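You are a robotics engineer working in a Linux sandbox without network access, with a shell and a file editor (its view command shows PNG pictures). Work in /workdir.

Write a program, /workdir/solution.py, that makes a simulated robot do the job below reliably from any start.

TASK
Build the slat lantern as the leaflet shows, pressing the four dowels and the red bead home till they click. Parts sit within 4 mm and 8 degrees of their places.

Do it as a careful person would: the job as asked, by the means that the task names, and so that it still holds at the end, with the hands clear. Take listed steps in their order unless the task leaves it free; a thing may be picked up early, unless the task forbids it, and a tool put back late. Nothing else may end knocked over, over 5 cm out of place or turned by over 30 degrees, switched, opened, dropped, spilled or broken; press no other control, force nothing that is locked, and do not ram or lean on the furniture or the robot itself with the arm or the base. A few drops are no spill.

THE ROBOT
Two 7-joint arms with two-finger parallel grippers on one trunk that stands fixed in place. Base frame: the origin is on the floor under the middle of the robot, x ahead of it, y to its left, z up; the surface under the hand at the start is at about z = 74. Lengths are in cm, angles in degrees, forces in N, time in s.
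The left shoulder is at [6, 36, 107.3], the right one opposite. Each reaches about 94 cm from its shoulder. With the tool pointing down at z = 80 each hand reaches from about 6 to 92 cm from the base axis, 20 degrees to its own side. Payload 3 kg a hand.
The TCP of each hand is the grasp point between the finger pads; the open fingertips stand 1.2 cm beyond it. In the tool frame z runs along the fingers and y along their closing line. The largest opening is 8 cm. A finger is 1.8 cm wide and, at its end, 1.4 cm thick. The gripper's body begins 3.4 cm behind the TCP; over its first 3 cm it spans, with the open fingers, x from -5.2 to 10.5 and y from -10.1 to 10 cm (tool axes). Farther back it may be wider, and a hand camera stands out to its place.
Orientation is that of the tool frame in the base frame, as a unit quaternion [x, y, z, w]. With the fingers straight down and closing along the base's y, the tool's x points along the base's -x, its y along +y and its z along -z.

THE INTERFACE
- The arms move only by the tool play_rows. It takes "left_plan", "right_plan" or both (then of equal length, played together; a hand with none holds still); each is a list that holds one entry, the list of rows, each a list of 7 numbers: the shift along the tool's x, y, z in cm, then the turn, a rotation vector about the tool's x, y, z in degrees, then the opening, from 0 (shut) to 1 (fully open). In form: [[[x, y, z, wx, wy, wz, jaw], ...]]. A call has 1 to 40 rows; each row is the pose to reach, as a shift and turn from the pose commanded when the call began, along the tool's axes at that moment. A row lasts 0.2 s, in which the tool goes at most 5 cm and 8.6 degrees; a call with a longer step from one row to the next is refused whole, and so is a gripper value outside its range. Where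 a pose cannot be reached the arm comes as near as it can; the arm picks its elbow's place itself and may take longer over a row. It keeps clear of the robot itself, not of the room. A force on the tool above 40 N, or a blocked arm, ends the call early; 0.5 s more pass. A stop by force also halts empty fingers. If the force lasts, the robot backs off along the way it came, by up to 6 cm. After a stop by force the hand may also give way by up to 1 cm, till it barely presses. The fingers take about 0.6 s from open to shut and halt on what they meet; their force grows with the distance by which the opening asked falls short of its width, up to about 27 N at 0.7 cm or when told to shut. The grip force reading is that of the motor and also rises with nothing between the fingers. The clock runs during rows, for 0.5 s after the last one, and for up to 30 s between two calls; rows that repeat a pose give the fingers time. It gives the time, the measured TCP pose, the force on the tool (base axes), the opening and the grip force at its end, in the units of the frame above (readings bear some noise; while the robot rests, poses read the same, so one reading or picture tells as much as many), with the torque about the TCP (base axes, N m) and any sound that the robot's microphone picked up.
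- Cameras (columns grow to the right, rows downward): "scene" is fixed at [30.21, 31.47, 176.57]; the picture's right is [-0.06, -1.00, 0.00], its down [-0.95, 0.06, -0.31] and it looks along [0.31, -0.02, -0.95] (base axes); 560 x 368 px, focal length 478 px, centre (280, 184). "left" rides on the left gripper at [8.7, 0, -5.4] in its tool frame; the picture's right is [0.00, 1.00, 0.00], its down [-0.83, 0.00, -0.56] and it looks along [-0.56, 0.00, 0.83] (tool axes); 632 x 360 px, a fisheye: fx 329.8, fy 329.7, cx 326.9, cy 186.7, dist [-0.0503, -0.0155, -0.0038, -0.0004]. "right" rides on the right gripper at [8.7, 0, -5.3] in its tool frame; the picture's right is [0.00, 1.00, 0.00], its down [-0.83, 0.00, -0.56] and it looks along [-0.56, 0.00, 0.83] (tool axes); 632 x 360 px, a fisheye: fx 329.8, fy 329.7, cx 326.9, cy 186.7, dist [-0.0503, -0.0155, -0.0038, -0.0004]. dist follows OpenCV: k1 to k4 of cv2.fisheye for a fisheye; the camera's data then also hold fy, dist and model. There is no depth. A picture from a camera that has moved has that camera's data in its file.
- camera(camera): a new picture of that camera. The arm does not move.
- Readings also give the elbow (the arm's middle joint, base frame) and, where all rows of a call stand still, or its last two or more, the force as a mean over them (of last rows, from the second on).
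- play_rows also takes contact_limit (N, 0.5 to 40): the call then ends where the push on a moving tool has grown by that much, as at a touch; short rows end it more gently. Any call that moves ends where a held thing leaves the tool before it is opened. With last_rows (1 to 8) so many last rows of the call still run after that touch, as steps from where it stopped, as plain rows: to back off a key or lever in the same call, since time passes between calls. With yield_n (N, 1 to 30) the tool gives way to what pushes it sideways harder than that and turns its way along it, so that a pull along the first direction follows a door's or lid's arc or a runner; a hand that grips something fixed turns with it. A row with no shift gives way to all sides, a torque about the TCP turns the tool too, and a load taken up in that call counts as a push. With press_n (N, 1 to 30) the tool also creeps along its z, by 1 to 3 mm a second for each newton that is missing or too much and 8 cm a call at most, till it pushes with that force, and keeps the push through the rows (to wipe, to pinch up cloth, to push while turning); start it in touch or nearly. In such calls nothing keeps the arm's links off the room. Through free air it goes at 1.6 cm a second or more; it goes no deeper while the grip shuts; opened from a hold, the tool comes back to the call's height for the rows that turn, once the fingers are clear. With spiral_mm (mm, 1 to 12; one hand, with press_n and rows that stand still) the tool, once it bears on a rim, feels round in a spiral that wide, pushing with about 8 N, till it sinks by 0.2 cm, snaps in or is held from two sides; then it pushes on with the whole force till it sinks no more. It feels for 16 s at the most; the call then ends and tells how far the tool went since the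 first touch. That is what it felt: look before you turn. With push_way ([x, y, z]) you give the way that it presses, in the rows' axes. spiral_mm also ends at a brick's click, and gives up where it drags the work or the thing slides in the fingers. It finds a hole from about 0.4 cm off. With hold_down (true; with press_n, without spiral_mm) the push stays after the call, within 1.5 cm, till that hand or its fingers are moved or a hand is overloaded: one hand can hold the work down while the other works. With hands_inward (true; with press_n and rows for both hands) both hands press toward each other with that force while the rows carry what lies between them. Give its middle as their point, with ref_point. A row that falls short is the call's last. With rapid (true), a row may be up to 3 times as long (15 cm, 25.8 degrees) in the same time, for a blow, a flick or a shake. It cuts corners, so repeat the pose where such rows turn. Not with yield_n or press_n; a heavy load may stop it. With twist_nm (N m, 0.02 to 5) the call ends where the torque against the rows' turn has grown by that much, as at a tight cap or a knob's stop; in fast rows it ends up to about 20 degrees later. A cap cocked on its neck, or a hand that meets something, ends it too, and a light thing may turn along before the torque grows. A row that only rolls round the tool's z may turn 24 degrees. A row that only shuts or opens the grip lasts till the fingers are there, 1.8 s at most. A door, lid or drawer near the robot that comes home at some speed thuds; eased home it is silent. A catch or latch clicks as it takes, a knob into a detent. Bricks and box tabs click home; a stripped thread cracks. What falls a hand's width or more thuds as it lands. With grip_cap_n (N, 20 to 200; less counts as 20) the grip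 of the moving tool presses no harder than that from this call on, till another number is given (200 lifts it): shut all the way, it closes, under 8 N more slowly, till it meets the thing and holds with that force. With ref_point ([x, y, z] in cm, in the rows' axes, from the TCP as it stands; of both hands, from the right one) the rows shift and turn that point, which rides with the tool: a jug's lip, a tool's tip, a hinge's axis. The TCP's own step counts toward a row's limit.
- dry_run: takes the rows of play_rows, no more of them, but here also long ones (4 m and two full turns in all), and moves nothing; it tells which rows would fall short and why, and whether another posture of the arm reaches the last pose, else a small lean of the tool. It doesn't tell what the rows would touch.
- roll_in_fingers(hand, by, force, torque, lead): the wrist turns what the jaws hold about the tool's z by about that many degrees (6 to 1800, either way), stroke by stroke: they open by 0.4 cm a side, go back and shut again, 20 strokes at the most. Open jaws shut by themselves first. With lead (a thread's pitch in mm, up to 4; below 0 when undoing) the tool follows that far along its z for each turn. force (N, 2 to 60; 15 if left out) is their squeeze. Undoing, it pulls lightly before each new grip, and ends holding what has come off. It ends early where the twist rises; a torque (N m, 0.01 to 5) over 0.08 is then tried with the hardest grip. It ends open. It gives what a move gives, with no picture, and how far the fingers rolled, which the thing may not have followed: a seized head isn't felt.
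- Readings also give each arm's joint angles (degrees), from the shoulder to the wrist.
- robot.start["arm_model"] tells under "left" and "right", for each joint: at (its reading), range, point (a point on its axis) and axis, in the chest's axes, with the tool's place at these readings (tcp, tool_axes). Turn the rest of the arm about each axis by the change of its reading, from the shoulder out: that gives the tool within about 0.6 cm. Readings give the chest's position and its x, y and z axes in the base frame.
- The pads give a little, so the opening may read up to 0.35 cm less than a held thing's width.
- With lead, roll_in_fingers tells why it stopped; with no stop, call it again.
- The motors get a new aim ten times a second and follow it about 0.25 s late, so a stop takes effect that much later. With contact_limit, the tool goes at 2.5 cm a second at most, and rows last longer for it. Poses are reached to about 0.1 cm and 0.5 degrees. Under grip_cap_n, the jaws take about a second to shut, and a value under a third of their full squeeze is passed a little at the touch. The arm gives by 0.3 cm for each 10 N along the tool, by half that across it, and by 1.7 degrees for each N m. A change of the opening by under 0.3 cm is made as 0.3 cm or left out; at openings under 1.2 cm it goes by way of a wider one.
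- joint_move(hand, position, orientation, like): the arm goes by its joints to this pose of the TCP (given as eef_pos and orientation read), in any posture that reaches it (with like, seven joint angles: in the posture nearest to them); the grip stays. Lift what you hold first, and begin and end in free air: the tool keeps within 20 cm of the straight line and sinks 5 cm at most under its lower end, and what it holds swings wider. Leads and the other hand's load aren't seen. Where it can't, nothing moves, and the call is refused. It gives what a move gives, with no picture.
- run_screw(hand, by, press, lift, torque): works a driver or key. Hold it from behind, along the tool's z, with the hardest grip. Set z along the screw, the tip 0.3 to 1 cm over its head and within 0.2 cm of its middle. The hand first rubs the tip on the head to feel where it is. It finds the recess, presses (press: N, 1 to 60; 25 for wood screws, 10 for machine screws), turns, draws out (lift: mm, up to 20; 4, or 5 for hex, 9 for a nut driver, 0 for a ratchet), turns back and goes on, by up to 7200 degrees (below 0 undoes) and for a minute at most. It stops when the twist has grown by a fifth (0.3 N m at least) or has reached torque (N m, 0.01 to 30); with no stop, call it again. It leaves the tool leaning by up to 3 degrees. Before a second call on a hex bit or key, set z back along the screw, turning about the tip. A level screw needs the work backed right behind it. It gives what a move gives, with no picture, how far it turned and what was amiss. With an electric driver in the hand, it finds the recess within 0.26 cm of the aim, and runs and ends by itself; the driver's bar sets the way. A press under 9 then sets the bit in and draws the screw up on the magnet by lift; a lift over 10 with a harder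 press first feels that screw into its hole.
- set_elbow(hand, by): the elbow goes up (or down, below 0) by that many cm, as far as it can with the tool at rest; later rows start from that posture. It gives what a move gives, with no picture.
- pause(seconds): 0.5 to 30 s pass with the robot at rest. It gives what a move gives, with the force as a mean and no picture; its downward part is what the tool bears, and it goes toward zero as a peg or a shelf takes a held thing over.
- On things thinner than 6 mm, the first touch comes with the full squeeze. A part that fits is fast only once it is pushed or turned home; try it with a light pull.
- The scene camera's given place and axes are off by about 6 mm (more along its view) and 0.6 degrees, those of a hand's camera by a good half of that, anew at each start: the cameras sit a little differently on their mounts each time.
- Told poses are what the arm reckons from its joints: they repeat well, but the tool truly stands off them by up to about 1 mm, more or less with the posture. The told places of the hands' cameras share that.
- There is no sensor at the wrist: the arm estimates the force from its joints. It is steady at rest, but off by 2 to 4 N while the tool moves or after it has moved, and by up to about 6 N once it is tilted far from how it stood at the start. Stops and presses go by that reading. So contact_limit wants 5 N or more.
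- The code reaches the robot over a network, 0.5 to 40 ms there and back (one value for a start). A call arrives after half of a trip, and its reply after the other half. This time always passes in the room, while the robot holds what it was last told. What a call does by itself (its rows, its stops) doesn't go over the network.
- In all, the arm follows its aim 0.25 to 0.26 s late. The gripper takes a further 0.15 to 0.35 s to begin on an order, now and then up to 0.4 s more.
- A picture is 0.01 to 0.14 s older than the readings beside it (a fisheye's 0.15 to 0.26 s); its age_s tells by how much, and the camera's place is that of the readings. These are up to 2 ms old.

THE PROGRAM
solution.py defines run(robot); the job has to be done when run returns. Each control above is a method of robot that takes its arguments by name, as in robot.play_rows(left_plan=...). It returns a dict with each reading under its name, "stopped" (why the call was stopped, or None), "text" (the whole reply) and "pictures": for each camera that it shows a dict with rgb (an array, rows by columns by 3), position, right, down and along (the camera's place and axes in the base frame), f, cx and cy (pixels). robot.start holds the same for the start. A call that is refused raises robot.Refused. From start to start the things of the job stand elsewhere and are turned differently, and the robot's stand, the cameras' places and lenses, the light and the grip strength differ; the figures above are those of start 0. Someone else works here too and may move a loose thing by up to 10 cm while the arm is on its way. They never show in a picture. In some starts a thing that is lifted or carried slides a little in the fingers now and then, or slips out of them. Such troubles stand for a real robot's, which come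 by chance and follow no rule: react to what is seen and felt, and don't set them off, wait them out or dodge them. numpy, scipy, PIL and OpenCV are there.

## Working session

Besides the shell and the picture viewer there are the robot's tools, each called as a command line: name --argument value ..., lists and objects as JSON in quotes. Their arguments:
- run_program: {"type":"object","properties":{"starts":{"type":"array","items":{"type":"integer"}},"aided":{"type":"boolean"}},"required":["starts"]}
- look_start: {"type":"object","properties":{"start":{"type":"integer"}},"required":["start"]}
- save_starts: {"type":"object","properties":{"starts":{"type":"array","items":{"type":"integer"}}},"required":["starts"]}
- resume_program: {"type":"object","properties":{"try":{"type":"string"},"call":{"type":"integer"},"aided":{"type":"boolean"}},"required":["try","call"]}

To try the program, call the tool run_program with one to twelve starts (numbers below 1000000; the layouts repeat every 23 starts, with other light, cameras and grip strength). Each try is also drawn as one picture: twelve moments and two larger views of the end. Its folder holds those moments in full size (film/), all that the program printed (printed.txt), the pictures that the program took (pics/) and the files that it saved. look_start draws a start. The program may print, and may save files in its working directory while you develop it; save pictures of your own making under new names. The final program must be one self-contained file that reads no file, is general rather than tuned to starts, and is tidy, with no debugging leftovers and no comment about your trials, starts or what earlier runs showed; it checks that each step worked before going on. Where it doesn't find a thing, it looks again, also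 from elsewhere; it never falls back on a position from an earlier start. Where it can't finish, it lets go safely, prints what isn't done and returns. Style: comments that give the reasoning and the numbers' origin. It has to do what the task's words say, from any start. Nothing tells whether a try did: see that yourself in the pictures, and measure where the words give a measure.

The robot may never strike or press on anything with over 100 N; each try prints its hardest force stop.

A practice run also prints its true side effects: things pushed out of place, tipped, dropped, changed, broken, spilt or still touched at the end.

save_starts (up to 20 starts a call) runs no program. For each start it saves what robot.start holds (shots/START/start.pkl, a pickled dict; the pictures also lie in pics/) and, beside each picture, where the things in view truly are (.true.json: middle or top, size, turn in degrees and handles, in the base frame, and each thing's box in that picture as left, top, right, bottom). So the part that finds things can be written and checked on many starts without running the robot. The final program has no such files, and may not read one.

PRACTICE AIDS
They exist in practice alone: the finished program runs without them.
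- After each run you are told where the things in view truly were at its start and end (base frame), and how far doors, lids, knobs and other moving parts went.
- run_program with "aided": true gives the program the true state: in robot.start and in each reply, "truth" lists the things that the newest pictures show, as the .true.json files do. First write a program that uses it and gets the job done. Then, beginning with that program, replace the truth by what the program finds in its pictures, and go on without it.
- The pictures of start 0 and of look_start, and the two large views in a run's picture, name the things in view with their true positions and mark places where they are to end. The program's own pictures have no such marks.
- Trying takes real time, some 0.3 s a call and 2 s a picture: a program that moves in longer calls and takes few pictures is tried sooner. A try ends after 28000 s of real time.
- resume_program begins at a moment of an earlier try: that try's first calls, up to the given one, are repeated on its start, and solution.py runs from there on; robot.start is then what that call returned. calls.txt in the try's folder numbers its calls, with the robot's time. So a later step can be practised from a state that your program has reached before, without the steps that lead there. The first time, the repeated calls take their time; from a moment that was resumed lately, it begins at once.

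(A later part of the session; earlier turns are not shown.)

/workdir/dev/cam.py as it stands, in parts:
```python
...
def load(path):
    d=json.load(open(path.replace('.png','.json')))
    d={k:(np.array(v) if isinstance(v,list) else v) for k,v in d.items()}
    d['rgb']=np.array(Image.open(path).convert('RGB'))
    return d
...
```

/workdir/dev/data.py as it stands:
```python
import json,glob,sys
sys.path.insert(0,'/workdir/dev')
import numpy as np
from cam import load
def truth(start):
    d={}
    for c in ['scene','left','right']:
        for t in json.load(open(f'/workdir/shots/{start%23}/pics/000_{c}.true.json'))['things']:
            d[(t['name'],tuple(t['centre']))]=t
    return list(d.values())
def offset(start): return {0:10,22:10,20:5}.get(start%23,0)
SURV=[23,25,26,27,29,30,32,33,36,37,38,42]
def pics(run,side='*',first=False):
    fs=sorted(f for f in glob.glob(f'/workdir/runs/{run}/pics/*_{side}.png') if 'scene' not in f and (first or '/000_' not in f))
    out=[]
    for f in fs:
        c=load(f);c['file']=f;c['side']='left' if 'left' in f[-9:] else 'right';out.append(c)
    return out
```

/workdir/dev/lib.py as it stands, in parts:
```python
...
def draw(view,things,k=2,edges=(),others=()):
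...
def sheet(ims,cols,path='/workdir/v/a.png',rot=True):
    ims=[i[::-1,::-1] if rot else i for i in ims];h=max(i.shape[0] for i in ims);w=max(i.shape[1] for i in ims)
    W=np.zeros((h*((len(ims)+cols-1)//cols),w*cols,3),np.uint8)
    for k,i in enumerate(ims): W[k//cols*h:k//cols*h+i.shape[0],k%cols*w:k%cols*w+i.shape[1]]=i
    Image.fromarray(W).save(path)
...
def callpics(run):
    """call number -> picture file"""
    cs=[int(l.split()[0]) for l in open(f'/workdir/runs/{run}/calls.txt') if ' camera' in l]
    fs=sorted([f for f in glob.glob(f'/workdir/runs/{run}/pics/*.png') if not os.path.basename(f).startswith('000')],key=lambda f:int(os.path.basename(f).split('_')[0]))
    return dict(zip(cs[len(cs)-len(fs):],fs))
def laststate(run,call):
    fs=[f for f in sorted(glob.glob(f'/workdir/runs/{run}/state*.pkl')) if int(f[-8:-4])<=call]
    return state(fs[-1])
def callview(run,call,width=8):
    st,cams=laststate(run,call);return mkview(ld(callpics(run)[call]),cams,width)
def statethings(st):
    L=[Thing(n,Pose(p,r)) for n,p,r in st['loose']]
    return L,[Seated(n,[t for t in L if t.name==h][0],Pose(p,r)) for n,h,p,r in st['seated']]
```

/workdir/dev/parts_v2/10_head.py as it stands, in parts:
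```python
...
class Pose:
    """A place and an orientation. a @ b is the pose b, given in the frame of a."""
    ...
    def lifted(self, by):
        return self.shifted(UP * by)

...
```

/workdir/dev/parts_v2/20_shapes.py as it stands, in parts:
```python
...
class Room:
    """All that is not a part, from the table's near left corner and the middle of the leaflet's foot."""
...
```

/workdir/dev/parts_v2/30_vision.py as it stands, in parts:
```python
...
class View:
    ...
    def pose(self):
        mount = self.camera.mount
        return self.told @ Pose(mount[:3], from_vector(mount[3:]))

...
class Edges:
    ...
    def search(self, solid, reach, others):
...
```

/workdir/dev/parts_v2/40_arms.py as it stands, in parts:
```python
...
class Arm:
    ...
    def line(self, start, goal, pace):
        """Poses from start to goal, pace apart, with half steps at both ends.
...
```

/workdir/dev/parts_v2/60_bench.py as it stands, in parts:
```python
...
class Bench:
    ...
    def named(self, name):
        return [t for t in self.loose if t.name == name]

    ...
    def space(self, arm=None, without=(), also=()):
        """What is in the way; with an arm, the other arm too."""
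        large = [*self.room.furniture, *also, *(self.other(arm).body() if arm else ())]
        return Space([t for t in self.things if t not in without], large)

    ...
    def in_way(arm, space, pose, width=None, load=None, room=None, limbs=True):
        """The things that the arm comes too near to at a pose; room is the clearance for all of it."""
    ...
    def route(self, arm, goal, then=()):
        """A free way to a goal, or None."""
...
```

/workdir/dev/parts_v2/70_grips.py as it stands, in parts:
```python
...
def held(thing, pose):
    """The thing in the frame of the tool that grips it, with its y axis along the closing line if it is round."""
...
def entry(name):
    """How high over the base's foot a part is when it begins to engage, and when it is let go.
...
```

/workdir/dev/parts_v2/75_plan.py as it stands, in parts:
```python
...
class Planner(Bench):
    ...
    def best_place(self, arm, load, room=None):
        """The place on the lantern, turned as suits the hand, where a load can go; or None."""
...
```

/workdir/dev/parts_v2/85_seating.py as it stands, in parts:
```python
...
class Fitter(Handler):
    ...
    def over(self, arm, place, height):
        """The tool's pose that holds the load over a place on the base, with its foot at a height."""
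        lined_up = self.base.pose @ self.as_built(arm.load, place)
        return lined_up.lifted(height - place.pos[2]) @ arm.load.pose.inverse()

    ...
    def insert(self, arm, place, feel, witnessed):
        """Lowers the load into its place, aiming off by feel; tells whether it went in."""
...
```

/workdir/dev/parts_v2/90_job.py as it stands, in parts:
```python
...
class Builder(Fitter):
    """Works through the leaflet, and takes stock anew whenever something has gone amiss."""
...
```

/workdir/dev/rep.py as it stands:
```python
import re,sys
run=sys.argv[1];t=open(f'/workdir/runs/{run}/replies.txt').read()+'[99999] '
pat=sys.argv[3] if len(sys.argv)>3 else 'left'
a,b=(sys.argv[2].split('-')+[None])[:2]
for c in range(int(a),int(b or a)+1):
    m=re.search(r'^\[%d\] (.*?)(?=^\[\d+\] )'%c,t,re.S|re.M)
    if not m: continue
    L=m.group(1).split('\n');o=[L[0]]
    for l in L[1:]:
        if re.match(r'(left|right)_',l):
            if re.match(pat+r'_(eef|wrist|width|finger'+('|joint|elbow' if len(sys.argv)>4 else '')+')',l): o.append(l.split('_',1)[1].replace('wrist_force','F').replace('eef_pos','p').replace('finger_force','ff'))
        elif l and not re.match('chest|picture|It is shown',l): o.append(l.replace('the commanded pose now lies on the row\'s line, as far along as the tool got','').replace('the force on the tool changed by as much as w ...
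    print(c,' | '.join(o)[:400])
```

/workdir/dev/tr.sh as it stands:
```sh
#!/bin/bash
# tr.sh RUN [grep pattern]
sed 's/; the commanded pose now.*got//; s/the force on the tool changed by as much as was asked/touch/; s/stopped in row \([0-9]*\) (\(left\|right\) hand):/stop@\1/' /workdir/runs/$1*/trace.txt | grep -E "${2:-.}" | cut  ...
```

View /workdir/v/a.png

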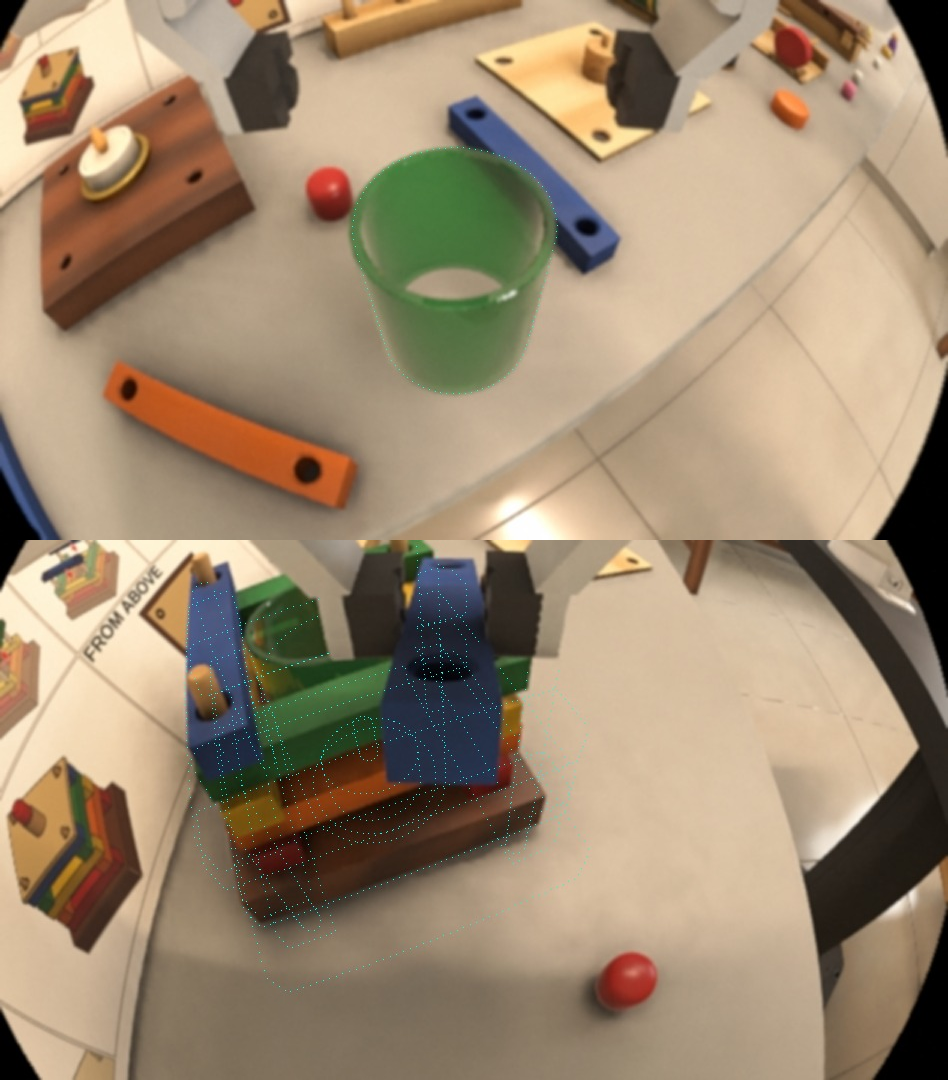

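```bash
cd /workdir && dev/tr.sh 022_start47 | awk -F'[][]' '$2>=385 && $2<=406' | cut -c1-220; python3 dev/rep.py 022_start47 396-405 left; sed -n '396,406p' runs/022_start47/calls.txt | cut -c1-200; ls runs/022_start47/ | grep -v "^s0\|^state" ; ls runs/022_start47/pics | tail -70 | grep png | head -20
```

```text
[387] travel right 2 None [ 58.   -12.21 100.02] [ 22.7   8.5   1.9 118.6  -0.3  53.   25.1] [ 17.71 -30.8  137.29]
[389] travel right 3 None [ 76.   -16.12 101.95] [15.7 39.6 -0.3 67.   1.6 77.9 14.8] [ 31.51 -28.89 126.4 ]
[391] travel right 2 None [64.02  1.8  96.05] [ 23.7  31.9  11.4  90.4  -7.3  58.6 -17.7] [ 26.91 -25.   129.89]
[393] travel right 3 None [65.99 -6.21 96.96] [30.9 26.8 -5.2 96.6  3.1 56.8 54.5] [ 24.9  -25.59 131.8 ]
[395] gone blue slat [61.07 33.04 74.  ] 0.00
[395] missing ['blue slat'] [('blue slat', array([63.13, 25.22, 74.  ]))]
[395] ===== blue slat : build blue slat left [63.13 25.22 74.  ] 0 -2 3.30 (0.00,4.30,8.40 r[  0.   0. 180.])
[399] travel left 2 None [61.11 25.25 82.06] [ 11.2  25.9  -0.1 124.7  -0.6  29.3  10.2] [ 26.81  31.9  132.09]
[400] refit blue slat 1.00 [-0.05  0.02  0.  ] 0.00
[401] down None [-0.08  0.04 -0.04] [-0.2  0.5  0. ] [ 10.9  35.    0.1 122.4  -0.2  22.7  10.1]
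[402] gripped blue slat 1.72 [ 0.   0.6 -0.3] (-2.08,0.00,1.46 r[ -0.3 179.9  -0. ])
[403] lifted None 1.72 [ 0.2 -0.2 -1.2]
[404] travel left 5 None [70.12 17.51 87.38] [  2.1  35.4  15.8  99.5 -12.6  47.  -63.1] [ 30.7   32.79 128.49]
[405] lantern 0.10 [-1.01 -1.31  0.  ] 23.03 
[405] TROUBLE the base isn't where it was
[406] travel left 5 None [57.9  35.84 96.98] [  0.5   2.7  -0.4 131.4   0.4  45.8   0. ] [ 15.71  35.99 138.5 ]
396 play_rows {} | time_s: 791.1 | p: [51.99, 34.01, 103.01] | F: [-0.9, -0.7, -1.7] | width: 3.33 | ff: 0.0 | left joints allow a turn about the tool's z of: [220.0, -120.0]
397 play_rows {} | time_s: 792.8 | p: [61.15, 25.25, 102.99] | F: [0.8, -1.3, -0.9] | width: 3.33 | ff: 0.0 | left joints allow a turn about the tool's z of: [220.0, -110.0]
398 play_rows {'contact_limit': 10.0} | time_s: 801.3 | p: [61.18, 25.31, 83.23] | F: [-0.3, -0.6, -0.9] | width: 3.33 | ff: 0.1 | left joints allow a turn about the tool's z of: [260.0, -150.0]
399 play_rows {'contact_limit': 10.0} | time_s: 802.8 | p: [61.11, 25.25, 82.06] | F: [-0.6, -0.8, 0.2] | width: 3.33 | ff: 0.0 | left joints allow a turn about the tool's z of: [260.0, -150.0]
400 camera {'camera': 'left'} | taken
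401 play_rows {'contact_limit': 10.0} | time_s: 806.8 | p: [61.0, 25.32, 75.46] | F: [-0.2, 0.5, 0.0] | width: 3.33 | ff: 0.2 | left joints allow a turn about the tool's z of: [260.0, -150.0]
402 play_rows {'grip_cap_n': 200} | time_s: 808.3 | p: [61.09, 25.28, 75.5] | F: [0.0, 0.6, -0.3] | width: 1.72 | ff: 33.7 | left joints allow a turn about the tool's z of: [260.0, -150.0]
403 play_rows {} | time_s: 809.2 | p: [61.1, 25.28, 76.5] | F: [0.2, -0.2, -1.2] | width: 1.72 | ff: 33.4 | left joints allow a turn about the tool's z of: [260.0, -150.0]
404 play_rows {} | time_s: 815.8 | p: [70.12, 17.51, 87.38] | F: [-0.1, -0.5, -0.2] | width: 1.69 | ff: 34.7 | left joints allow a turn about the tool's z of: [170.0, -220.0]
405 camera {'camera': 'left'} | taken
396 791.1 s play_rows
397 792.8 s play_rows
398 801.3 s play_rows
399 802.8 s play_rows
400 802.8 s camera
401 806.8 s play_rows
402 808.3 s play_rows
403 809.2 s play_rows
404 815.8 s play_rows
405 815.8 s camera
406 821.6 s play_rows
calls.txt
film
film.png
pics
printed.txt
replies.txt
solution.py
trace.txt
431_left.png
434_right.png
436_right.png
438_right.png
441_right.png
447_left.png
452_left.png
454_left.png
456_left.png
459_left.png
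461_left.png
463_left.png
465_left.png
468_right.png
470_right.png
472_right.png
474_right.png
477_left.png
483_left.png
486_left.png
```

```bash
cd /workdir && cat dev/lib.py dev/resume.sh dev/sub.py dev/plan_all.sh; cat dev/plan_test.py
```

```text
import glob,sys
sys.path.insert(0,'/workdir/dev')
for _f in sorted(glob.glob('/workdir/dev/parts/*.py')): exec(compile(open(_f).read(),_f,'exec'))
from data import truth,offset,SURV,pics
from PIL import Image
np.set_printoptions(precision=3,suppress=True,linewidth=200)
NOM=Pose([8.66,0,-5.29],np.array([[0,1,0],[-0.8272,0,-0.5619],[-0.5619,0,0.8272]]).T)
def mkview(c,cams,width=8):
    v=View(c,cams[c['side']]); tool=v.told@NOM.inverse()
    v.hands=[fingers(width,0.2).at(tool)]; v.file=c['file']; return v
def truethings(s):
    out=[]
    for t in truth(s):
        n=t['name'].replace('lantern ','').replace('battery ','').replace('cut bottle ','')
        out.append(Thing(n,standing(t['centre'][0],t['centre'][1],t['yaw'],t['foot_top_z'][0])))
    return out
def draw(view,things,k=2,edges=(),others=()):
    im=cv2.resize(view.rgb.astype(np.uint8),None,fx=k,fy=k,interpolation=cv2.INTER_CUBIC)
    for t in things:
        for s in t.solids:
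            p,n=outline(s,t.pose,view,3);P=t.pose.outward(p);P=P[view.shows(P,[o for o in others if o is not t])]
            for u in view.project(P): cv2.circle(im,tuple(((u+.5)*k-.5).round().astype(int)),0 if k<2 else 1,(0,255,255),-1)
    for e in edges:
        if e.view is view:
            for u in e.pixels: cv2.circle(im,tuple(((u+.5)*k-.5).round().astype(int)),1,(255,0,255),-1)
    return im
def crop(view,im,P,k,r=100):
    u=((view.project(P)+.5)*k).astype(int);im=np.pad(im,((r,r),(r,r),(0,0)));u=np.clip(u,0,[im.shape[1]-2*r,im.shape[0]-2*r]);return im[u[1]:u[1]+2*r,u[0]:u[0]+2*r]
def sheet(ims,cols,path='/workdir/v/a.png',rot=True):
    ims=[i[::-1,::-1] if rot else i for i in ims];h=max(i.shape[0] for i in ims);w=max(i.shape[1] for i in ims)
    W=np.zeros((h*((len(ims)+cols-1)//cols),w*cols,3),np.uint8)
    for k,i in enumerate(ims): W[k//cols*h:k//cols*h+i.shape[0],k%cols*w:k%cols*w+i.shape[1]]=i
    Image.fromarray(W).save(path)
import pickle
def calibrated(s):
    m,T=pickle.load(open(f'/workdir/dev/cal/cal{s}.pkl','rb'))
    cams={'left':Camera(),'right':Camera()}
    for k in cams: cams[k].mount=m[k]
    return cams,[mkview(c,cams) for c in pics(f'007_start{s}')],[Thing(n,Pose(p,r)) for n,p,r in T]
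def rect(v,pose,hx,hy,res):
    X,Y=np.meshgrid(np.arange(-hx,hx,1/res),np.arange(-hy,hy,1/res))
    return sample(v.rgb,v.project(pose.outward(np.stack([X,Y,0*X],-1)))).astype(np.uint8).copy()
def side(v,p,hx,z0,z1,res,grid=1,yaw=None):
    """vertical plane through p facing the camera, with a cm grid"""
    d=np.array(p,float)-v.pose.pos;a=heading(d)-90 if yaw is None else yaw;u=turn('z',a)[:,0]
    X,Z=np.meshgrid(np.arange(-hx,hx,1/res),np.arange(z1,z0,-1/res))
    im=sample(v.rgb,v.project(np.array(p,float)+X[...,None]*u+Z[...,None]*UP)).astype(np.uint8).copy()
    for x in np.arange(-int(hx),hx,grid): im[::4,int(round((x+hx)*res))%im.shape[1]]=(0,255,255)
    for z in np.arange(0,z1,grid): im[int(round((z1-z)*res))%im.shape[0],::4]=(0,255,255)
    return im
def vray(v,uv):
    d=(np.array(uv,float)-v.centre)/v.focal;td=norm(d);th=td
    for _ in range(20): th=td/np.polyval([*v.lens[::-1],1],th*th)
    return v.pose.rot@np.r_[np.sin(th)*d/td,np.cos(th)]
def vtri(obs):
    A=np.zeros((3,3));b=np.zeros(3)
    for v,uv in obs:
        d=vray(v,uv);M=np.eye(3)-np.outer(d,d);A+=M;b+=M@v.pose.pos
    return np.linalg.solve(A,b)
def vonz(v,uv,z):
    d=vray(v,uv);return v.pose.pos+d*(z-v.pose.pos[2])/d[2]
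import json,os
def ld(f):
    c=json.load(open(f[:-4]+'.json'));c['rgb']=np.array(Image.open(f).convert('RGB'));c['file']=f;c['side']='left' if 'left' in os.path.basename(f) else 'right';return c
def state(path):
    st=pickle.load(open(path,'rb'));cams={'left':Camera(),'right':Camera()}
    for k,m in zip(cams,st['mounts']): cams[k].mount,cams[k].grey=m[0],m[1]
    return st,cams
def runpics(run,side='*'): return sorted(glob.glob(f'/workdir/runs/{run}/pics/*_{side}.png'))
def callpics(run):
    """call number -> picture file"""
    cs=[int(l.split()[0]) for l in open(f'/workdir/runs/{run}/calls.txt') if ' camera' in l]
    fs=sorted([f for f in glob.glob(f'/workdir/runs/{run}/pics/*.png') if not os.path.basename(f).startswith('000')],key=lambda f:int(os.path.basename(f).split('_')[0]))
    return dict(zip(cs[len(cs)-len(fs):],fs))
def laststate(run,call):
    fs=[f for f in sorted(glob.glob(f'/workdir/runs/{run}/state*.pkl')) if int(f[-8:-4])<=call]
    return state(fs[-1])
def callview(run,call,width=8):
    st,cams=laststate(run,call);return mkview(ld(callpics(run)[call]),cams,width)
def statethings(st):
    L=[Thing(n,Pose(p,r)) for n,p,r in st['loose']]
    return L,[Seated(n,[t for t in L if t.name==h][0],Pose(p,r)) for n,h,p,r in st['seated']]
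#!/bin/bash
# resume.sh RUN CALL [extra files]: builds a solution that restores the state saved at that call
cd /workdir; r=$1; c=$2; shift 2
dev/build.sh "$@" && printf '\nRESUME = "/workdir/runs/%s/state%04d.pkl"\n' $r $c >> solution.py; ls runs/$r/state$(printf %04d $c).pkl
def sub(p,*prs):
    import glob
    p=glob.glob('/workdir/dev/parts/'+p+'*')[0];s=open(p).read()
    for a,b in zip(prs[::2],prs[1::2]):
        assert s.count(a)==1,(p,a,s.count(a));s=s.replace(a,b)
    open(p,'w').write(s)
def cut(p,a,b,new):
    """replace from a (inclusive) to b (exclusive; None = end)"""
    import glob
    p=glob.glob('/workdir/dev/parts/'+p+'*')[0];s=open(p).read()
    assert s.count(a)==1,(p,a,s.count(a));i=s.index(a);j=len(s) if b is None else s.index(b,i+1)
    open(p,'w').write(s[:i]+new+s[j:])
#!/bin/bash
cd /workdir; L="${@:-$(seq 0 22)}"
echo $L | tr ' ' '\n' | OMP_NUM_THREADS=1 xargs -P2 -I{} sh -c 'timeout 400 python3 dev/plan_test.py {} 2>&1 | tail -3 | grep . || echo {} TIMEOUT' | sort -n | sed 's/ddp12 ddp20 ddp28 ddp36/D4/'
import sys,time; sys.path.insert(0,'/workdir/dev')
from lib import *
class R: pass
LEAF={3:(84,19.2),14:(84,17.3)}
def walk(arm,way,pace=2.5):
    n=0
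    for st in way:
        if isinstance(st,Pose):
            for p in arm.line(arm.pose,st,pace)+[st]: arm.joints=arm.linkage.follow(arm.joints,p)
            arm.pose=st
        else: arm.joints=st;n+=1
    return n
def setup(s):
    r=R();r.start=pickle.load(open(f'/workdir/shots/{s}/start.pkl','rb'))
    P=Planner(r);o=offset(s);f=LEAF.get(s,(83.4,16))
    P.room=Room(standing(51.95,51.75+o),standing(f[0],f[1]+o))
    P.loose=[t for t in truethings(s) if t.name!='dowel'];rack=Thing('rack',standing(79.5,-6.5+o,90));P.loose.append(rack)
    P.seated=[Seated('dowel',rack,Pose([k*4,0,.4])) for k in(-1.5,-.5,.5,1.5)]
    for c in SURV:
        if c%23==s: P.loose+=[Thing(n,Pose(p,r)) for n,p,r in pickle.load(open(f'/workdir/dev/cal/cal{c}.pkl','rb'))[1] if n=='bead']
    walk(P.right,[P.right.rest]);walk(P.left,[tool([56,22,105],0,8)])
    for arm in (P.left,P.right):
        for x,y,z,yaw,pitch in LOOKOUTS[arm.side]:
            if go(P,arm,arm.drawn_in(P.room.corner@tool([x,y,z],yaw,pitch)))=='!': print('no lookout',arm.side,x,y)
        go(P,arm,arm.rest)
    return P
def go(P,arm,goal,then=()):
    w=P.route(arm,goal,then)
    if not w: walk(arm,[goal]);return '!'
    top=max(p.pos[2] for p in w if isinstance(p,Pose))-max(arm.pose.pos[2],goal.pos[2])
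    n=walk(arm,w);TW.append(abs(arm.joints[2]));J6.append(arm.joints[5])
    return '~'*n+(f'^{top:.0f}' if arm.load and top>2.6 else '')
TW=[];J6=[]
def act(P,things,build,log):
    o=P.first_move(sorted(things,key=lambda t:-norm(t.pose.pos-P.left.shoulder))[:things[0].name=='dowel'],build) or P.first_move(things,build)
    if o is None: log.append(f'NONE({things[0].name}@{[tuple(t.pose.pos[:2].round(1).tolist()) for t in things]})');raise Trouble
    t=o.thing;A=o.arm;tag=f'{t.name[0]+t.name.split()[-1][0]}{"R" if A is P.right else ""}'+(f'p{o.grip.pitch}' if o.grip.pitch else '')+(f'o{o.grip.offset}' if o.grip.offset else '')
    B=P.other(A)
    if not B.pose.close_to(B.rest): tag+=go(P,B,B.rest).replace('!','!park')
    A.width=o.grip.opening
    tag+=go(P,A,approach(o.grip.pose)[0],[o.grip.pose]).replace('!','!route');walk(A,[o.grip.pose])
    if o.action=='push':
        pu,L=o.goal;w=t.pose.rot@pu.way;e=o.grip.pose.shifted(w*(L+.3));walk(A,[e,approach(e)[0]])
        t.pose=pushed(t,pu,L).pose;log.append(f'PUSH{(w*L)[:2].round().astype(int)}{"@%.1f"%pu.spot[0] if pu.spot[0] else ""}:{tag}');return False
    load=held(t,o.grip.pose);A.width=GRIPS[t.kind][0]
    (P.loose if t in P.loose else P.seated).remove(t)
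    walk(A,[lift_off(t,o.grip.pose)]);A.load=load
    try:
        if o.action=='shift':
            p=o.goal;e=p@load.pose.inverse()
            tag+=go(P,A,e.lifted(3)).replace('!','!carry');walk(A,[e,approach(e)[0]])
            t.pose=p;P.loose.append(t);log.append('SHIFT:'+tag);return False
        pl=o.goal;e=P.base.pose@pl@load.pose.inverse()
        tag+=go(P,A,e.lifted(entry(t.name)[0]+0.8-pl.pos[2])).replace('!','!carry');e=e.lifted(entry(t.name)[1]-pl.pos[2]);walk(A,[e,A.drawn_in(approach(e)[0])])
        P.seated.append(Seated(t.name,P.base,pl));log.append(tag if tag[2:] else '.');return True
    finally: A.load=None
if __name__=='__main__':
  for s in [int(a) for a in sys.argv[1:]]:
    t0=time.time();P=setup(s);log=[]
    for name in ['tea light','shade']+['dowel']*4+[c+' slat' for c in LAYERS for _ in(0,1)]+['roof','bead']:
        try:
            for k in range(8*(name=='shade')):
                H=[t for t in P.loose if P.hemmed_in(t)]
                if not H: break
                log.append('hem')
                try: act(P,H,False,log)
                except Trouble: break
            for k in range(12):
                T=[t for t in P.things if t.name==name and t not in P.on(P.base)]
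                if not T or act(P,T,True,log): break
            else: log.append('LOOP');break
        except Trouble:
            if name not in('tea light','green slat'): break
            P.loose.remove(T[0])
    print(s,f'{time.time()-t0:.0f}s tw{max(TW):.0f} j6>{min(J6):.0f}',' '.join(log),flush=True)
```

```bash
cd /workdir && cat > /tmp/a.py <<'E'
import sys; sys.path.insert(0,'/workdir/dev')
from lib import *
run='022_start47';cp=callpics(run);print([c for c in cp if 365<c<410])
ims=[]
for c in (373,381,392,400):
    c=min(cp,key=lambda k:abs(k-c));v=callview(run,c,3.3);L,S=statethings(laststate(run,c)[0])
    ims.append(draw(v,[t for t in L if t.name=='base']+[t for t in S if t.kind=='slat'][-2:],1))
sheet(ims,2)
E
python3 /tmp/a.py
```

```text
[366, 369, 373, 375, 377, 379, 381, 383, 385, 388, 390, 392, 394, 400, 405, 407, 409]
```

View /workdir/v/a.png

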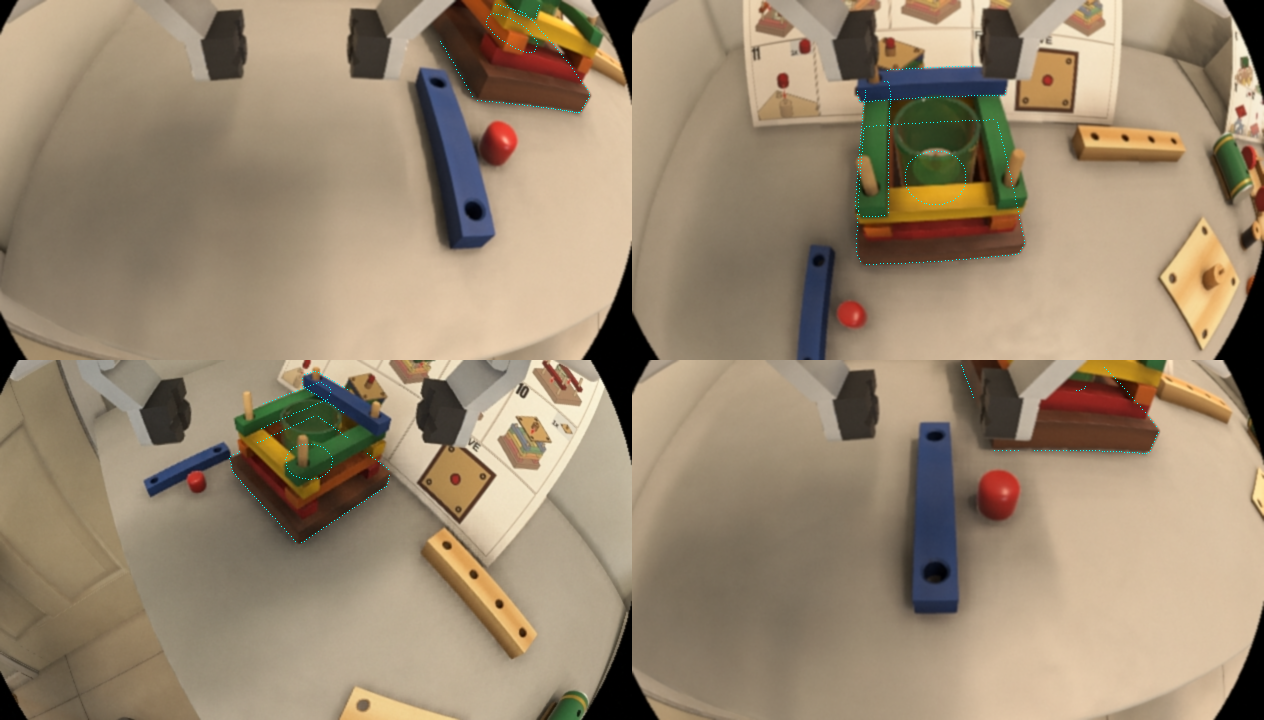

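```bash
cd /workdir && cat >> dev/lib.py <<'E'
import re as _re
class _R: pass
def reading(run,call,side):
    """last joints, pose, width of an arm up to a call"""
    txt=open(f'/workdir/runs/{run}/replies.txt').read();best=None
    for m in _re.finditer(r'^\[(\d+)\] (.*?)(?=^\[\d+\] |\Z)',txt,_re.S|_re.M):
        if int(m.group(1))<=call and f'{side}_joint angles' in m.group(2): best=m.group(2)
    g=lambda k:np.array(eval(_re.search(side+'_'+k+r': (.*)',best).group(1)),float)
    return g('joint angles'),Pose(g('eef_pos'),Rotation.from_quat(g('orientation')).as_matrix()),float(g('width'))
def builder(run,call):
    """a Builder without a robot, as it stood at a call"""
    s=int(run.split('start')[1])%23;r=_R();r.start=pickle.load(open(f'/workdir/shots/{s}/start.pkl','rb'))
    b=Builder(r);st,cams=laststate(run,call);b.loose,b.seated=statethings(st);b.room=Room(Pose(st['room'][0]),Pose(st['room'][1]))
    for a in (b.left,b.right):
        a.camera=cams[a.side];a.joints,a.pose,a.width=reading(run,call,a.side)
    return b
def trace(*a): pass
def snap(*a): pass
E
cat > /tmp/a.py <<'E'
import sys; sys.path.insert(0,'/workdir/dev')
from lib import *
b=builder('022_start47',403);A=b.left
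t=b.named('blue slat')[0];b.loose.remove(t);A.load=held(t,A.pose.lifted(-1))
pl=b.best_place(A,A.load);g=b.over(A,pl,entry(t.name)[0]+.8);print(g.pos,g.yaw,A.pose.pos,A.pose.yaw)
w=b.route(A,g,[b.over(A,pl,entry(t.name)[1])]);sp=b.space(A)
for a,c in zip([A.pose]+w,w):
    print('->',c.pos,round(c.yaw))
    for p in A.line(a,c,2.5): print('    ',p.pos,round(p.yaw),[(r,[x.name for x in b.in_way(A,sp,p,load=A.load,room=r)]) for r in (0.1,.8)])
E
python3 /tmp/a.py
```

```text
[70.129 17.442 87.45 ] 92.96476730719763 [61.1  25.28 76.5 ] 178.85412145894546
-> [61.1  25.28 78.5 ] 179
     [61.1  25.28 77.5 ] 179 [(0.1, []), (0.8, ['bead'])]
     [61.1  25.28 78.5 ] 179 [(0.1, []), (0.8, [])]
-> [61.476 24.953 79.   ] 175
     [61.288 25.117 78.75 ] 177 [(0.1, []), (0.8, [])]
     [61.476 24.953 79.   ] 175 [(0.1, []), (0.8, [])]
-> [62.229 24.3   87.5  ] 168
     [61.57  24.872 80.062] 174 [(0.1, []), (0.8, [])]
     [61.758 24.708 82.188] 173 [(0.1, []), (0.8, [])]
     [61.947 24.545 84.312] 171 [(0.1, []), (0.8, [])]
     [62.135 24.382 86.438] 169 [(0.1, []), (0.8, [])]
     [62.229 24.3   87.5  ] 168 [(0.1, []), (0.8, [])]
-> [70.129 17.442 87.5  ] 93
     [62.588 23.988 87.5  ] 165 [(0.1, []), (0.8, [])]
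     [63.306 23.365 87.5  ] 158 [(0.1, []), (0.8, [])]
     [64.024 22.741 87.5  ] 151 [(0.1, []), (0.8, [])]
     [64.743 22.118 87.5  ] 144 [(0.1, []), (0.8, [])]
     [65.461 21.494 87.5  ] 137 [(0.1, []), (0.8, [])]
     [66.179 20.871 87.5  ] 131 [(0.1, []), (0.8, [])]
     [66.897 20.247 87.5  ] 124 [(0.1, []), (0.8, [])]
     [67.616 19.624 87.5  ] 117 [(0.1, []), (0.8, [])]
     [68.334 19.    87.5  ] 110 [(0.1, []), (0.8, [])]
     [69.052 18.377 87.5  ] 103 [(0.1, []), (0.8, [])]
     [69.77  17.753 87.5  ] 96 [(0.1, []), (0.8, [])]
     [70.129 17.442 87.5  ] 93 [(0.1, []), (0.8, [])]
-> [70.129 17.442 87.45 ] 93
     [70.129 17.442 87.475] 93 [(0.1, []), (0.8, [])]
     [70.129 17.442 87.45 ] 93 [(0.1, []), (0.8, ['dowel', 'dowel'])]
```

```bash
cd /workdir && dev/tr.sh 022_start49 | grep -v travel | awk -F'[][]' '$2>=355 && $2<=425' | cut -c1-170 | head -60
```

```text
[356] lower stop@6 touch [ 0.01 -0.12  2.23] [ 0.5 -0.3 -1.2] 1.73
[358] lantern 0.57 [0.   0.01 0.  ] 0.03 
[358] load blue slat 0.97 (-0.04,0.01,-0.02 r[ 0.1  1.4 -0.1])
[358] aim [ 0.11 -0.11  0.02] [-1.22 -0.47  0.52] [ 12.5  53.9  11.4  64.1 -27.5  68.2 -71.9]
[360] lower stop@8 touch [ 0.04 -0.03  1.79] [-0.4 -1.8 -2.2] 1.73
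[361] TROUBLE the blue slat doesn't go in
[383] missing [] []
[385] load blue slat 0.98 (0.19,-0.16,0.06 r[ 0.1 -6.8 -0.2])
[387] lower stop@7 touch [-0.01  0.02  0.52] [ 0.1 -1.1  0.5] 1.73
[390] refit blue slat 1.00 [0.05 0.09 0.  ] -0.10
[390] ===== blue slat : build blue slat left [61.02 33.05 74.  ] 0 0 3.30 (-0.00,-4.30,8.40 r[  0.   0. 180.])
[393] refit blue slat 1.00 [-0.03 -0.05  0.  ] -0.07
[394] down None [-0.02 -0.02  0.  ] [ 0.9 -0.3  0.5] [  5.4  34.   -2.  124.6   2.7  21.4   1.6]
[395] gripped blue slat 1.75 [ 0.8 -0.2  0.5] (-0.02,0.00,1.50 r[   0.3 -179.9   -0.2])
[396] lifted None 1.75 [ 0.9  0.1 -0.9]
[398] lantern 0.54 [ 0.02 -0.04  0.  ] -0.54 
[398] load blue slat 0.96 (-0.00,0.15,-0.04 r[-0.1 -0.3  0. ])
[398] aim [-0.15 -0.09 -0.02] [ 0.23 -0.15 -0.57] [  4.   53.   17.6  68.5 -16.   60.6 -79.7]
[400] lower stop@9 touch [0.03 0.   1.41] [-0.3  0.1  1.2] 1.75
[402] lantern 0.52 [-0.01  0.03  0.  ] 0.18 
[402] load blue slat 0.99 (0.11,-0.00,0.08 r[ 0.1 -9.2  0.1])
[402] aim [-0.16 -0.2  -0.09] [ 9.01 -2.26 -0.56] [  4.2  53.2  17.5  68.2 -16.   61.1 -79.7]
[404] lantern 0.67 [-0.03 -0.04  0.  ] 0.18 
[404] load blue slat 0.99 (0.06,0.01,-0.03 r[0.2 0.5 0.2])
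[404] aim [0.   0.04 0.02] [-0.24  0.39 -0.08] [  9.2  52.9  13.   67.7 -22.1  62.5 -74.9]
[406] lower stop@9 touch [0.04 0.08 1.42] [ 0.7 -0.6 -0.7] 1.75
[408] lantern 0.62 [0.02 0.02 0.  ] -0.12 
[408] load blue slat 1.00 (0.13,-0.00,-0.01 r[ 0.1 -8.4 -0.1])
[408] aim [ 0.06  0.05 -0.  ] [ 7.98 -1.59  0.16] [  9.3  52.8  13.1  67.8 -22.1  62.6 -75.2]
[410] lantern 0.62 [0.03 0.01 0.  ] 0.30 
[410] load blue slat 0.92 (-0.05,0.01,0.06 r[-0.1 -0.3 -0. ])
[410] aim [ 0.03 -0.   -0.1 ] [0.03 0.27 0.24] [ 13.9  53.6   9.   66.  -27.5  65.3 -70.9]
[412] lower stop@6 touch [0.1  0.01 2.26] [-0.7 -0.4 -0.3] 1.75
[414] lantern 0.64 [-0.01 -0.02  0.  ] -0.11 
[414] load blue slat 0.81 (0.06,-0.01,0.01 r[0.2 0.  0. ])
[414] aim [ 0.13  0.04 -0.1 ] [0.43 0.34 0.12] [ 13.6  53.4   9.2  66.3 -27.1  65.1 -71.1]
[416] lower stop@10 touch [0.06 0.03 1.49] [ 0.3  0.6 -1.4] 1.75
[418] lantern 0.62 [-0.04  0.01  0.  ] 0.02 
[418] load blue slat 0.97 (0.17,-0.01,0.04 r[-0.  -8.6 -0.1])
[418] aim [ 0.14 -0.01 -0.15] [ 8.63 -1.89  0.19] [ 13.8  53.5   9.1  66.  -27.1  65.7 -71.2]
[420] lantern 0.66 [0.02 0.02 0.  ] -0.14 
[420] load blue slat 0.97 (-0.09,-0.01,-0.09 r[0.  0.5 0.1])
[420] aim [0.05 0.03 0.1 ] [-0.28  0.17  0.04] [ 18.4  55.6   5.2  62.9 -32.3  69.4 -67.7]
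[422] lower stop@7 touch [0.1  0.02 2.17] [ 0.3 -0.9 -0.8] 1.75
[424] lantern 0.57 [ 0.02 -0.01  0.  ] 0.33 
[424] load blue slat 0.99 (0.08,0.04,0.16 r[-0.  -0.9  0.2])
[424] aim [ 0.12  0.05 -0.08] [ 0.91 -0.52  0.14] [ 18.2  55.6   5.4  62.8 -31.8  69.6 -68.2]
```

```bash
cd /workdir && dev/tr.sh 022_start49 "sits dowel|sits .* slat|TROUBLE" | cut -c1-150; echo; dev/tr.sh 022_start50 "sits dowel" | cut -c1-150;dev/tr.sh 022_start53 "sits dowel" | cut -c1-150; dev/tr.sh 022_start54 "sits dowel" | cut -c1-150;dev/tr.sh 022_start63 "sits dowel" | cut -c1-150
```

```text
[92] sits dowel 0.57 [ 0.03 -0.    0.  ] (-4.35,-4.33,0.95 r[  -0.6    0.4 -105. ]) top [-4.25 -4.33 11.15]
[118] sits dowel 0.80 [-0.01 -0.    0.  ] (4.29,-4.25,0.95 r[  0.2   0.4 -90. ]) top [ 4.31 -4.33 11.15]
[143] sits dowel 0.79 [-0.  0.  0.] (-4.33,4.40,0.95 r[   0.4    1.2 -105. ]) top [-4.27  4.21 11.15]
[175] sits dowel 0.76 [-0.05  0.01  0.  ] (4.36,4.43,0.95 r[  1.2   0.1 -90. ]) top [ 4.24  4.28 11.15]
[194] sits red slat 0.96 [-0.01 -0.02 -0.03] (-0.02,-4.30,2.37 r[  -0.    -0.  -179.9]) top [-0.02 -4.3   3.87]
[209] sits red slat 1.00 [ 0.03  0.05 -0.09] (0.06,4.28,2.31 r[  -0.    -0.  -179.7]) top [0.06 4.28 3.81]
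[224] sits orange slat 0.83 [-0.01 -0.05  0.04] (-4.35,0.01,3.94 r[ -0.   -0.  -90.1]) top [-4.35  0.01  5.44]
[239] sits orange slat 0.78 [-0.01  0.08  0.02] (4.38,0.01,3.92 r[  0.   0. -90.]) top [4.38 0.01 5.42]
[265] sits yellow slat 0.96 [0.01 0.03 0.02] (0.04,-4.30,5.42 r[ 0.   0.  -0.2]) top [ 0.04 -4.3   6.92]
[293] sits yellow slat 0.99 [ 0.03  0.06 -0.02] (0.07,4.28,5.38 r[  -0.    -0.  -179.9]) top [0.07 4.28 6.88]
[308] sits green slat 1.00 [ 0.02  0.02 -0.03] (-4.27,-0.02,6.87 r[ 0.   0.  90.5]) top [-4.27 -0.02  8.37]
[323] sits green slat 0.98 [0.04 0.02 0.02] (4.32,-0.03,6.92 r[ -0.   -0.  -90.3]) top [ 4.32 -0.03  8.42]
[361] TROUBLE the blue slat doesn't go in
[427] TROUBLE the blue slat doesn't go in
[432] TROUBLE the left hand was stopped on its way (stop@10 the held thing left the tool; the commanded pose is now the measured one)
[498] sits blue slat 0.97 [-0.03 -0.2   0.05] (-0.20,-4.31,8.45 r[0. 0. 0.]) top [-0.2  -4.31  9.95]
[502] TROUBLE the blue slat isn't where it was

[108] sits dowel 0.91 [ 0.01 -0.01  0.  ] (-4.35,4.34,0.95 r[  0.7  -0.5 165. ]) top [-4.27  4.27 11.15]
[137] sits dowel 0.58 [-0.05 -0.    0.  ] (-4.22,-4.33,0.95 r[ -0.5   0.5 180. ]) top [-4.28 -4.26 11.15]
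[162] sits dowel 0.85 [-0.01 -0.01  0.  ] (4.36,4.32,0.95 r[ -0.8  -0.2 165. ]) top [ 4.26  4.31 11.15]
[189] sits dowel 0.75 [-0.02  0.    0.  ] (4.31,-4.33,0.95 r[  0.1   0.6 165. ]) top [ 4.33 -4.27 11.15]
[92] sits dowel 0.80 [ 0.03 -0.01  0.  ] (-4.34,-4.35,0.95 r[  -0.4   -0.1 -120. ]) top [-4.3  -4.3  11.15]
[122] sits dowel 0.77 [ 0.05 -0.    0.  ] (4.28,-4.41,0.95 r[  -0.6   -0.5 -105. ]) top [ 4.3  -4.29 11.15]
[150] sits dowel 0.76 [-0.02 -0.02  0.  ] (-4.30,4.31,0.95 r[   0.1   -0.3 -120. ]) top [-4.34  4.34 11.15]
[176] sits dowel 0.65 [-0.  0.  0.] (4.32,4.37,0.95 r[   0.7    0.5 -105. ]) top [ 4.28  4.24 11.15]
[94] sits dowel 0.60 [0.01 0.01 0.  ] (-4.35,-4.33,0.95 r[  -0.8    0.2 -105. ]) top [-4.23 -4.29 11.15]
[121] sits dowel 0.82 [ 0.03 -0.01  0.  ] (4.28,-4.39,0.95 r[  -0.5   -0.5 -105. ]) top [ 4.3  -4.27 11.15]
[147] sits dowel 0.78 [-0.01 -0.01  0.  ] (-4.29,4.30,0.95 r[   0.1   -0.3 -105. ]) top [-4.33  4.33 11.15]
[174] sits dowel 0.76 [ 0.01 -0.    0.  ] (4.26,4.27,0.95 r[  -0.5    0.1 -105. ]) top [ 4.33  4.31 11.15]
[79] sits dowel 0.88 [-0. -0.  0.] (-4.34,-4.31,0.95 r[  -0.4    0.1 -105. ]) top [-4.27 -4.29 11.15]
[106] sits dowel 0.75 [ 0.03 -0.02  0.  ] (4.31,-4.37,0.95 r[  -0.1   -0.6 -105. ]) top [ 4.26 -4.29 11.15]
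[133] sits dowel 0.75 [-0. -0.  0.] (-4.33,4.29,0.95 r[  -0.3    0.  -120. ]) top [-4.28  4.31 11.15]
[160] sits dowel 0.77 [-0.  0.  0.] (4.33,4.27,0.95 r[   0.    -0.5 -105. ]) top [ 4.27  4.34 11.15]
```

```bash
cd /workdir && ls runs/022_start49/*blue* | tr '\n' ' ' | sed 's,runs/022_start49/,,g'; dev/tr.sh 022_start49 | awk -F'[][]' '$2>=323 && $2<=340 || $2>=488' | cut -c1-170;  python3 -c "
import cv2,numpy as np
a=[cv2.imread('runs/022_start49/'+f) for f in ['s0398_aim_blue_slat.jpg','s0402_aim_blue_slat.jpg']]
cv2.imwrite('v/a.png',np.vstack(a))"
```

```text
s0044_over_blue_slat.jpg s0050_put_blue_slat.jpg s0327_over_blue_slat.jpg s0332_aim_blue_slat.jpg s0334_aim_blue_slat.jpg s0338_aim_blue_slat.jpg s0340_aim_blue_slat.jpg s0344_aim_blue_slat.jpg s0346_aim_blue_slat.jpg s0350_aim_blue_slat.jpg s0354_aim_blue_slat.jpg s0358_aim_blue_slat.jpg s0385_put_blue_slat.jpg s0393_over_blue_slat.jpg s0398_aim_blue_slat.jpg s0402_aim_blue_slat.jpg s0404_aim_blue_slat.jpg s0408_aim_blue_slat.jpg s0410_aim_blue_slat.jpg s0414_aim_blue_slat.jpg s0418_aim_blue_slat.jpg s0420_aim_blue_slat.jpg s0424_aim_blue_slat.jpg s0461_over_blue_slat.jpg s0466_aim_blue_slat.jpg s0470_aim_blue_slat.jpg s0472_aim_blue_slat.jpg s0476_aim_blue_slat.jpg s0478_aim_blue_slat.jpg s0482_aim_blue_slat.jpg s0486_aim_blue_slat.jpg s0488_aim_blue_slat.jpg s0492_aim_blue_slat.jpg s0495_aim_blue_slat.jpg s0498_sits_blue_slat.jpg s0502_over_blue_slat.jpg [323] lantern 0.81 [-0.    0.02  0.  ] -0.23 
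[323] sits green slat 0.98 [0.04 0.02 0.02] (4.32,-0.03,6.92 r[ -0.   -0.  -90.3]) top [ 4.32 -0.03  8.42]
[323] ===== blue slat : build blue slat left [61. 33. 74.] 0 0 3.30 (-0.00,-4.30,8.40 r[  0.   0. 180.])
[326] travel left 2 None [61.01 32.97 81.98] [  3.7  24.8  -0.6 126.8   0.7  28.4   3. ] [ 26.7   34.71 132.49]
[327] refit blue slat 1.00 [-0.04 -0.04  0.  ] -0.12
[328] down None [ 0.05  0.02 -0.04] [ 0.8  0.1 -1.2] [  3.6  34.   -0.4 124.4   0.9  21.5   2.9]
[329] gripped blue slat 1.75 [ 0.3  0.1 -1.2] (0.05,0.00,1.46 r[ -0.2 180.   -0.2])
[330] lifted None 1.75 [ 0.9 -0.8 -2.6]
[331] travel left 9 None [78.61 16.23 87.43] [  3.   51.4  18.   71.7 -16.7  59.3 -72.3] [ 35.41  31.89 120.91]
[332] lantern 0.44 [ 0.73 -0.3   0.  ] -7.70 
[332] load blue slat 0.96 (-0.03,0.12,-1.00 r[-0.2  0.3  0.1])
[332] aim [ 0.41 -0.92  0.98] [-0.55  0.09 -8.11] [  3.   51.4  18.   71.7 -16.7  59.3 -72.3]
[333] travel left 3 None [79.   15.24 88.33] [  2.8  52.6  19.8  68.6 -17.3  61.7 -80.1] [ 35.61  31.7  120.31]
[334] lantern 0.48 [-0.02  0.01  0.  ] -0.52 
[334] load blue slat 0.99 (-0.02,0.03,-0.00 r[ 0.4 -1.  -0. ])
[334] aim [-0.04 -0.01  0.08] [ 1.04 -0.09 -0.49] [  2.8  52.6  19.8  68.6 -17.3  61.7 -80.1]
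[336] lower stop@9 touch [0.04 0.06 1.47] [-0.4 -0.5  0.3] 1.73
[338] lantern 0.53 [-0.01  0.    0.  ] 0.39 
[338] load blue slat 0.97 (0.23,0.01,-0.01 r[ 0.1 -7.7  0.1])
[338] aim [-0.04 -0.06  0.09] [ 8.3  -2.02 -0.19] [  3.2  52.8  19.5  68.1 -17.4  62.3 -80. ]
[339] travel left 2 None [78.97 15.19 88.42] [  7.7  52.4  15.5  67.6 -23.   63.7 -75.8] [ 35.28  29.8  120.3 ]
[340] lantern 0.61 [0.02 0.02 0.  ] 0.36 
[340] load blue slat 0.99 (-0.02,-0.04,0.02 r[ 0.3 -0.2 -0.1])
[340] aim [ 0.03 -0.03 -0.03] [0.52 0.46 0.56] [  7.7  52.4  15.5  67.6 -23.   63.7 -75.8]
[488] lantern 0.71 [ 0.04 -0.01  0.  ] 0.24 
[488] load blue slat 0.95 (-0.01,0.00,-0.07 r[ 0.   0.1 -0. ])
[488] aim [0.03 0.05 0.08] [0.13 0.2  0.11] [ 23.   55.2  -2.6  63.8 -25.3  67.1 -69.9]
[490] lower stop@6 touch [ 0.01 -0.02  2.18] [ 1.1  0.3 -1.1] 1.75
[492] lantern 0.69 [-0.01 -0.01  0.  ] -0.16 
[492] load blue slat 0.96 (0.00,0.00,0.05 r[-0.  -0.6  0.1])
[492] aim [ 0.04 -0.02  0.01] [-0.32  0.31 -0.1 ] [ 22.8  55.   -2.5  64.1 -25.3  67.  -69.9]
[494] lower None [-0.04  0.    0.15] [-0.5 -0.1  2.5] 1.77
[495] lantern 0.58 [-0.06 -0.01  0.  ] -0.25 
[495] load blue slat 0.87 (-0.12,0.00,0.06 r[0.1 5.8 0. ])
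[495] in (-0.24,-0.10,0.81 r[-0.1  5.8  0.3]) 5.78
[498] lantern 0.67 [0.1  0.01 0.  ] 0.33 
[498] sits blue slat 0.97 [-0.03 -0.2   0.05] (-0.20,-4.31,8.45 r[0. 0. 0.]) top [-0.2  -4.31  9.95]
[498] ===== blue slat : build blue slat left [71.87 27.06 74.  ] 0 2 3.30 (0.00,4.30,8.40 r[ 0.  0. -0.])
[501] travel left 2 None [70.08 28.08 81.95] [ 10.5  36.7  -3.6 105.1   3.3  38.1 -24.4] [ 31.21  31.9  127.69]
[502] refit blue slat 0.33 [-0.09 -0.05  0.  ] -0.64
[502] TROUBLE the blue slat isn't where it was
```

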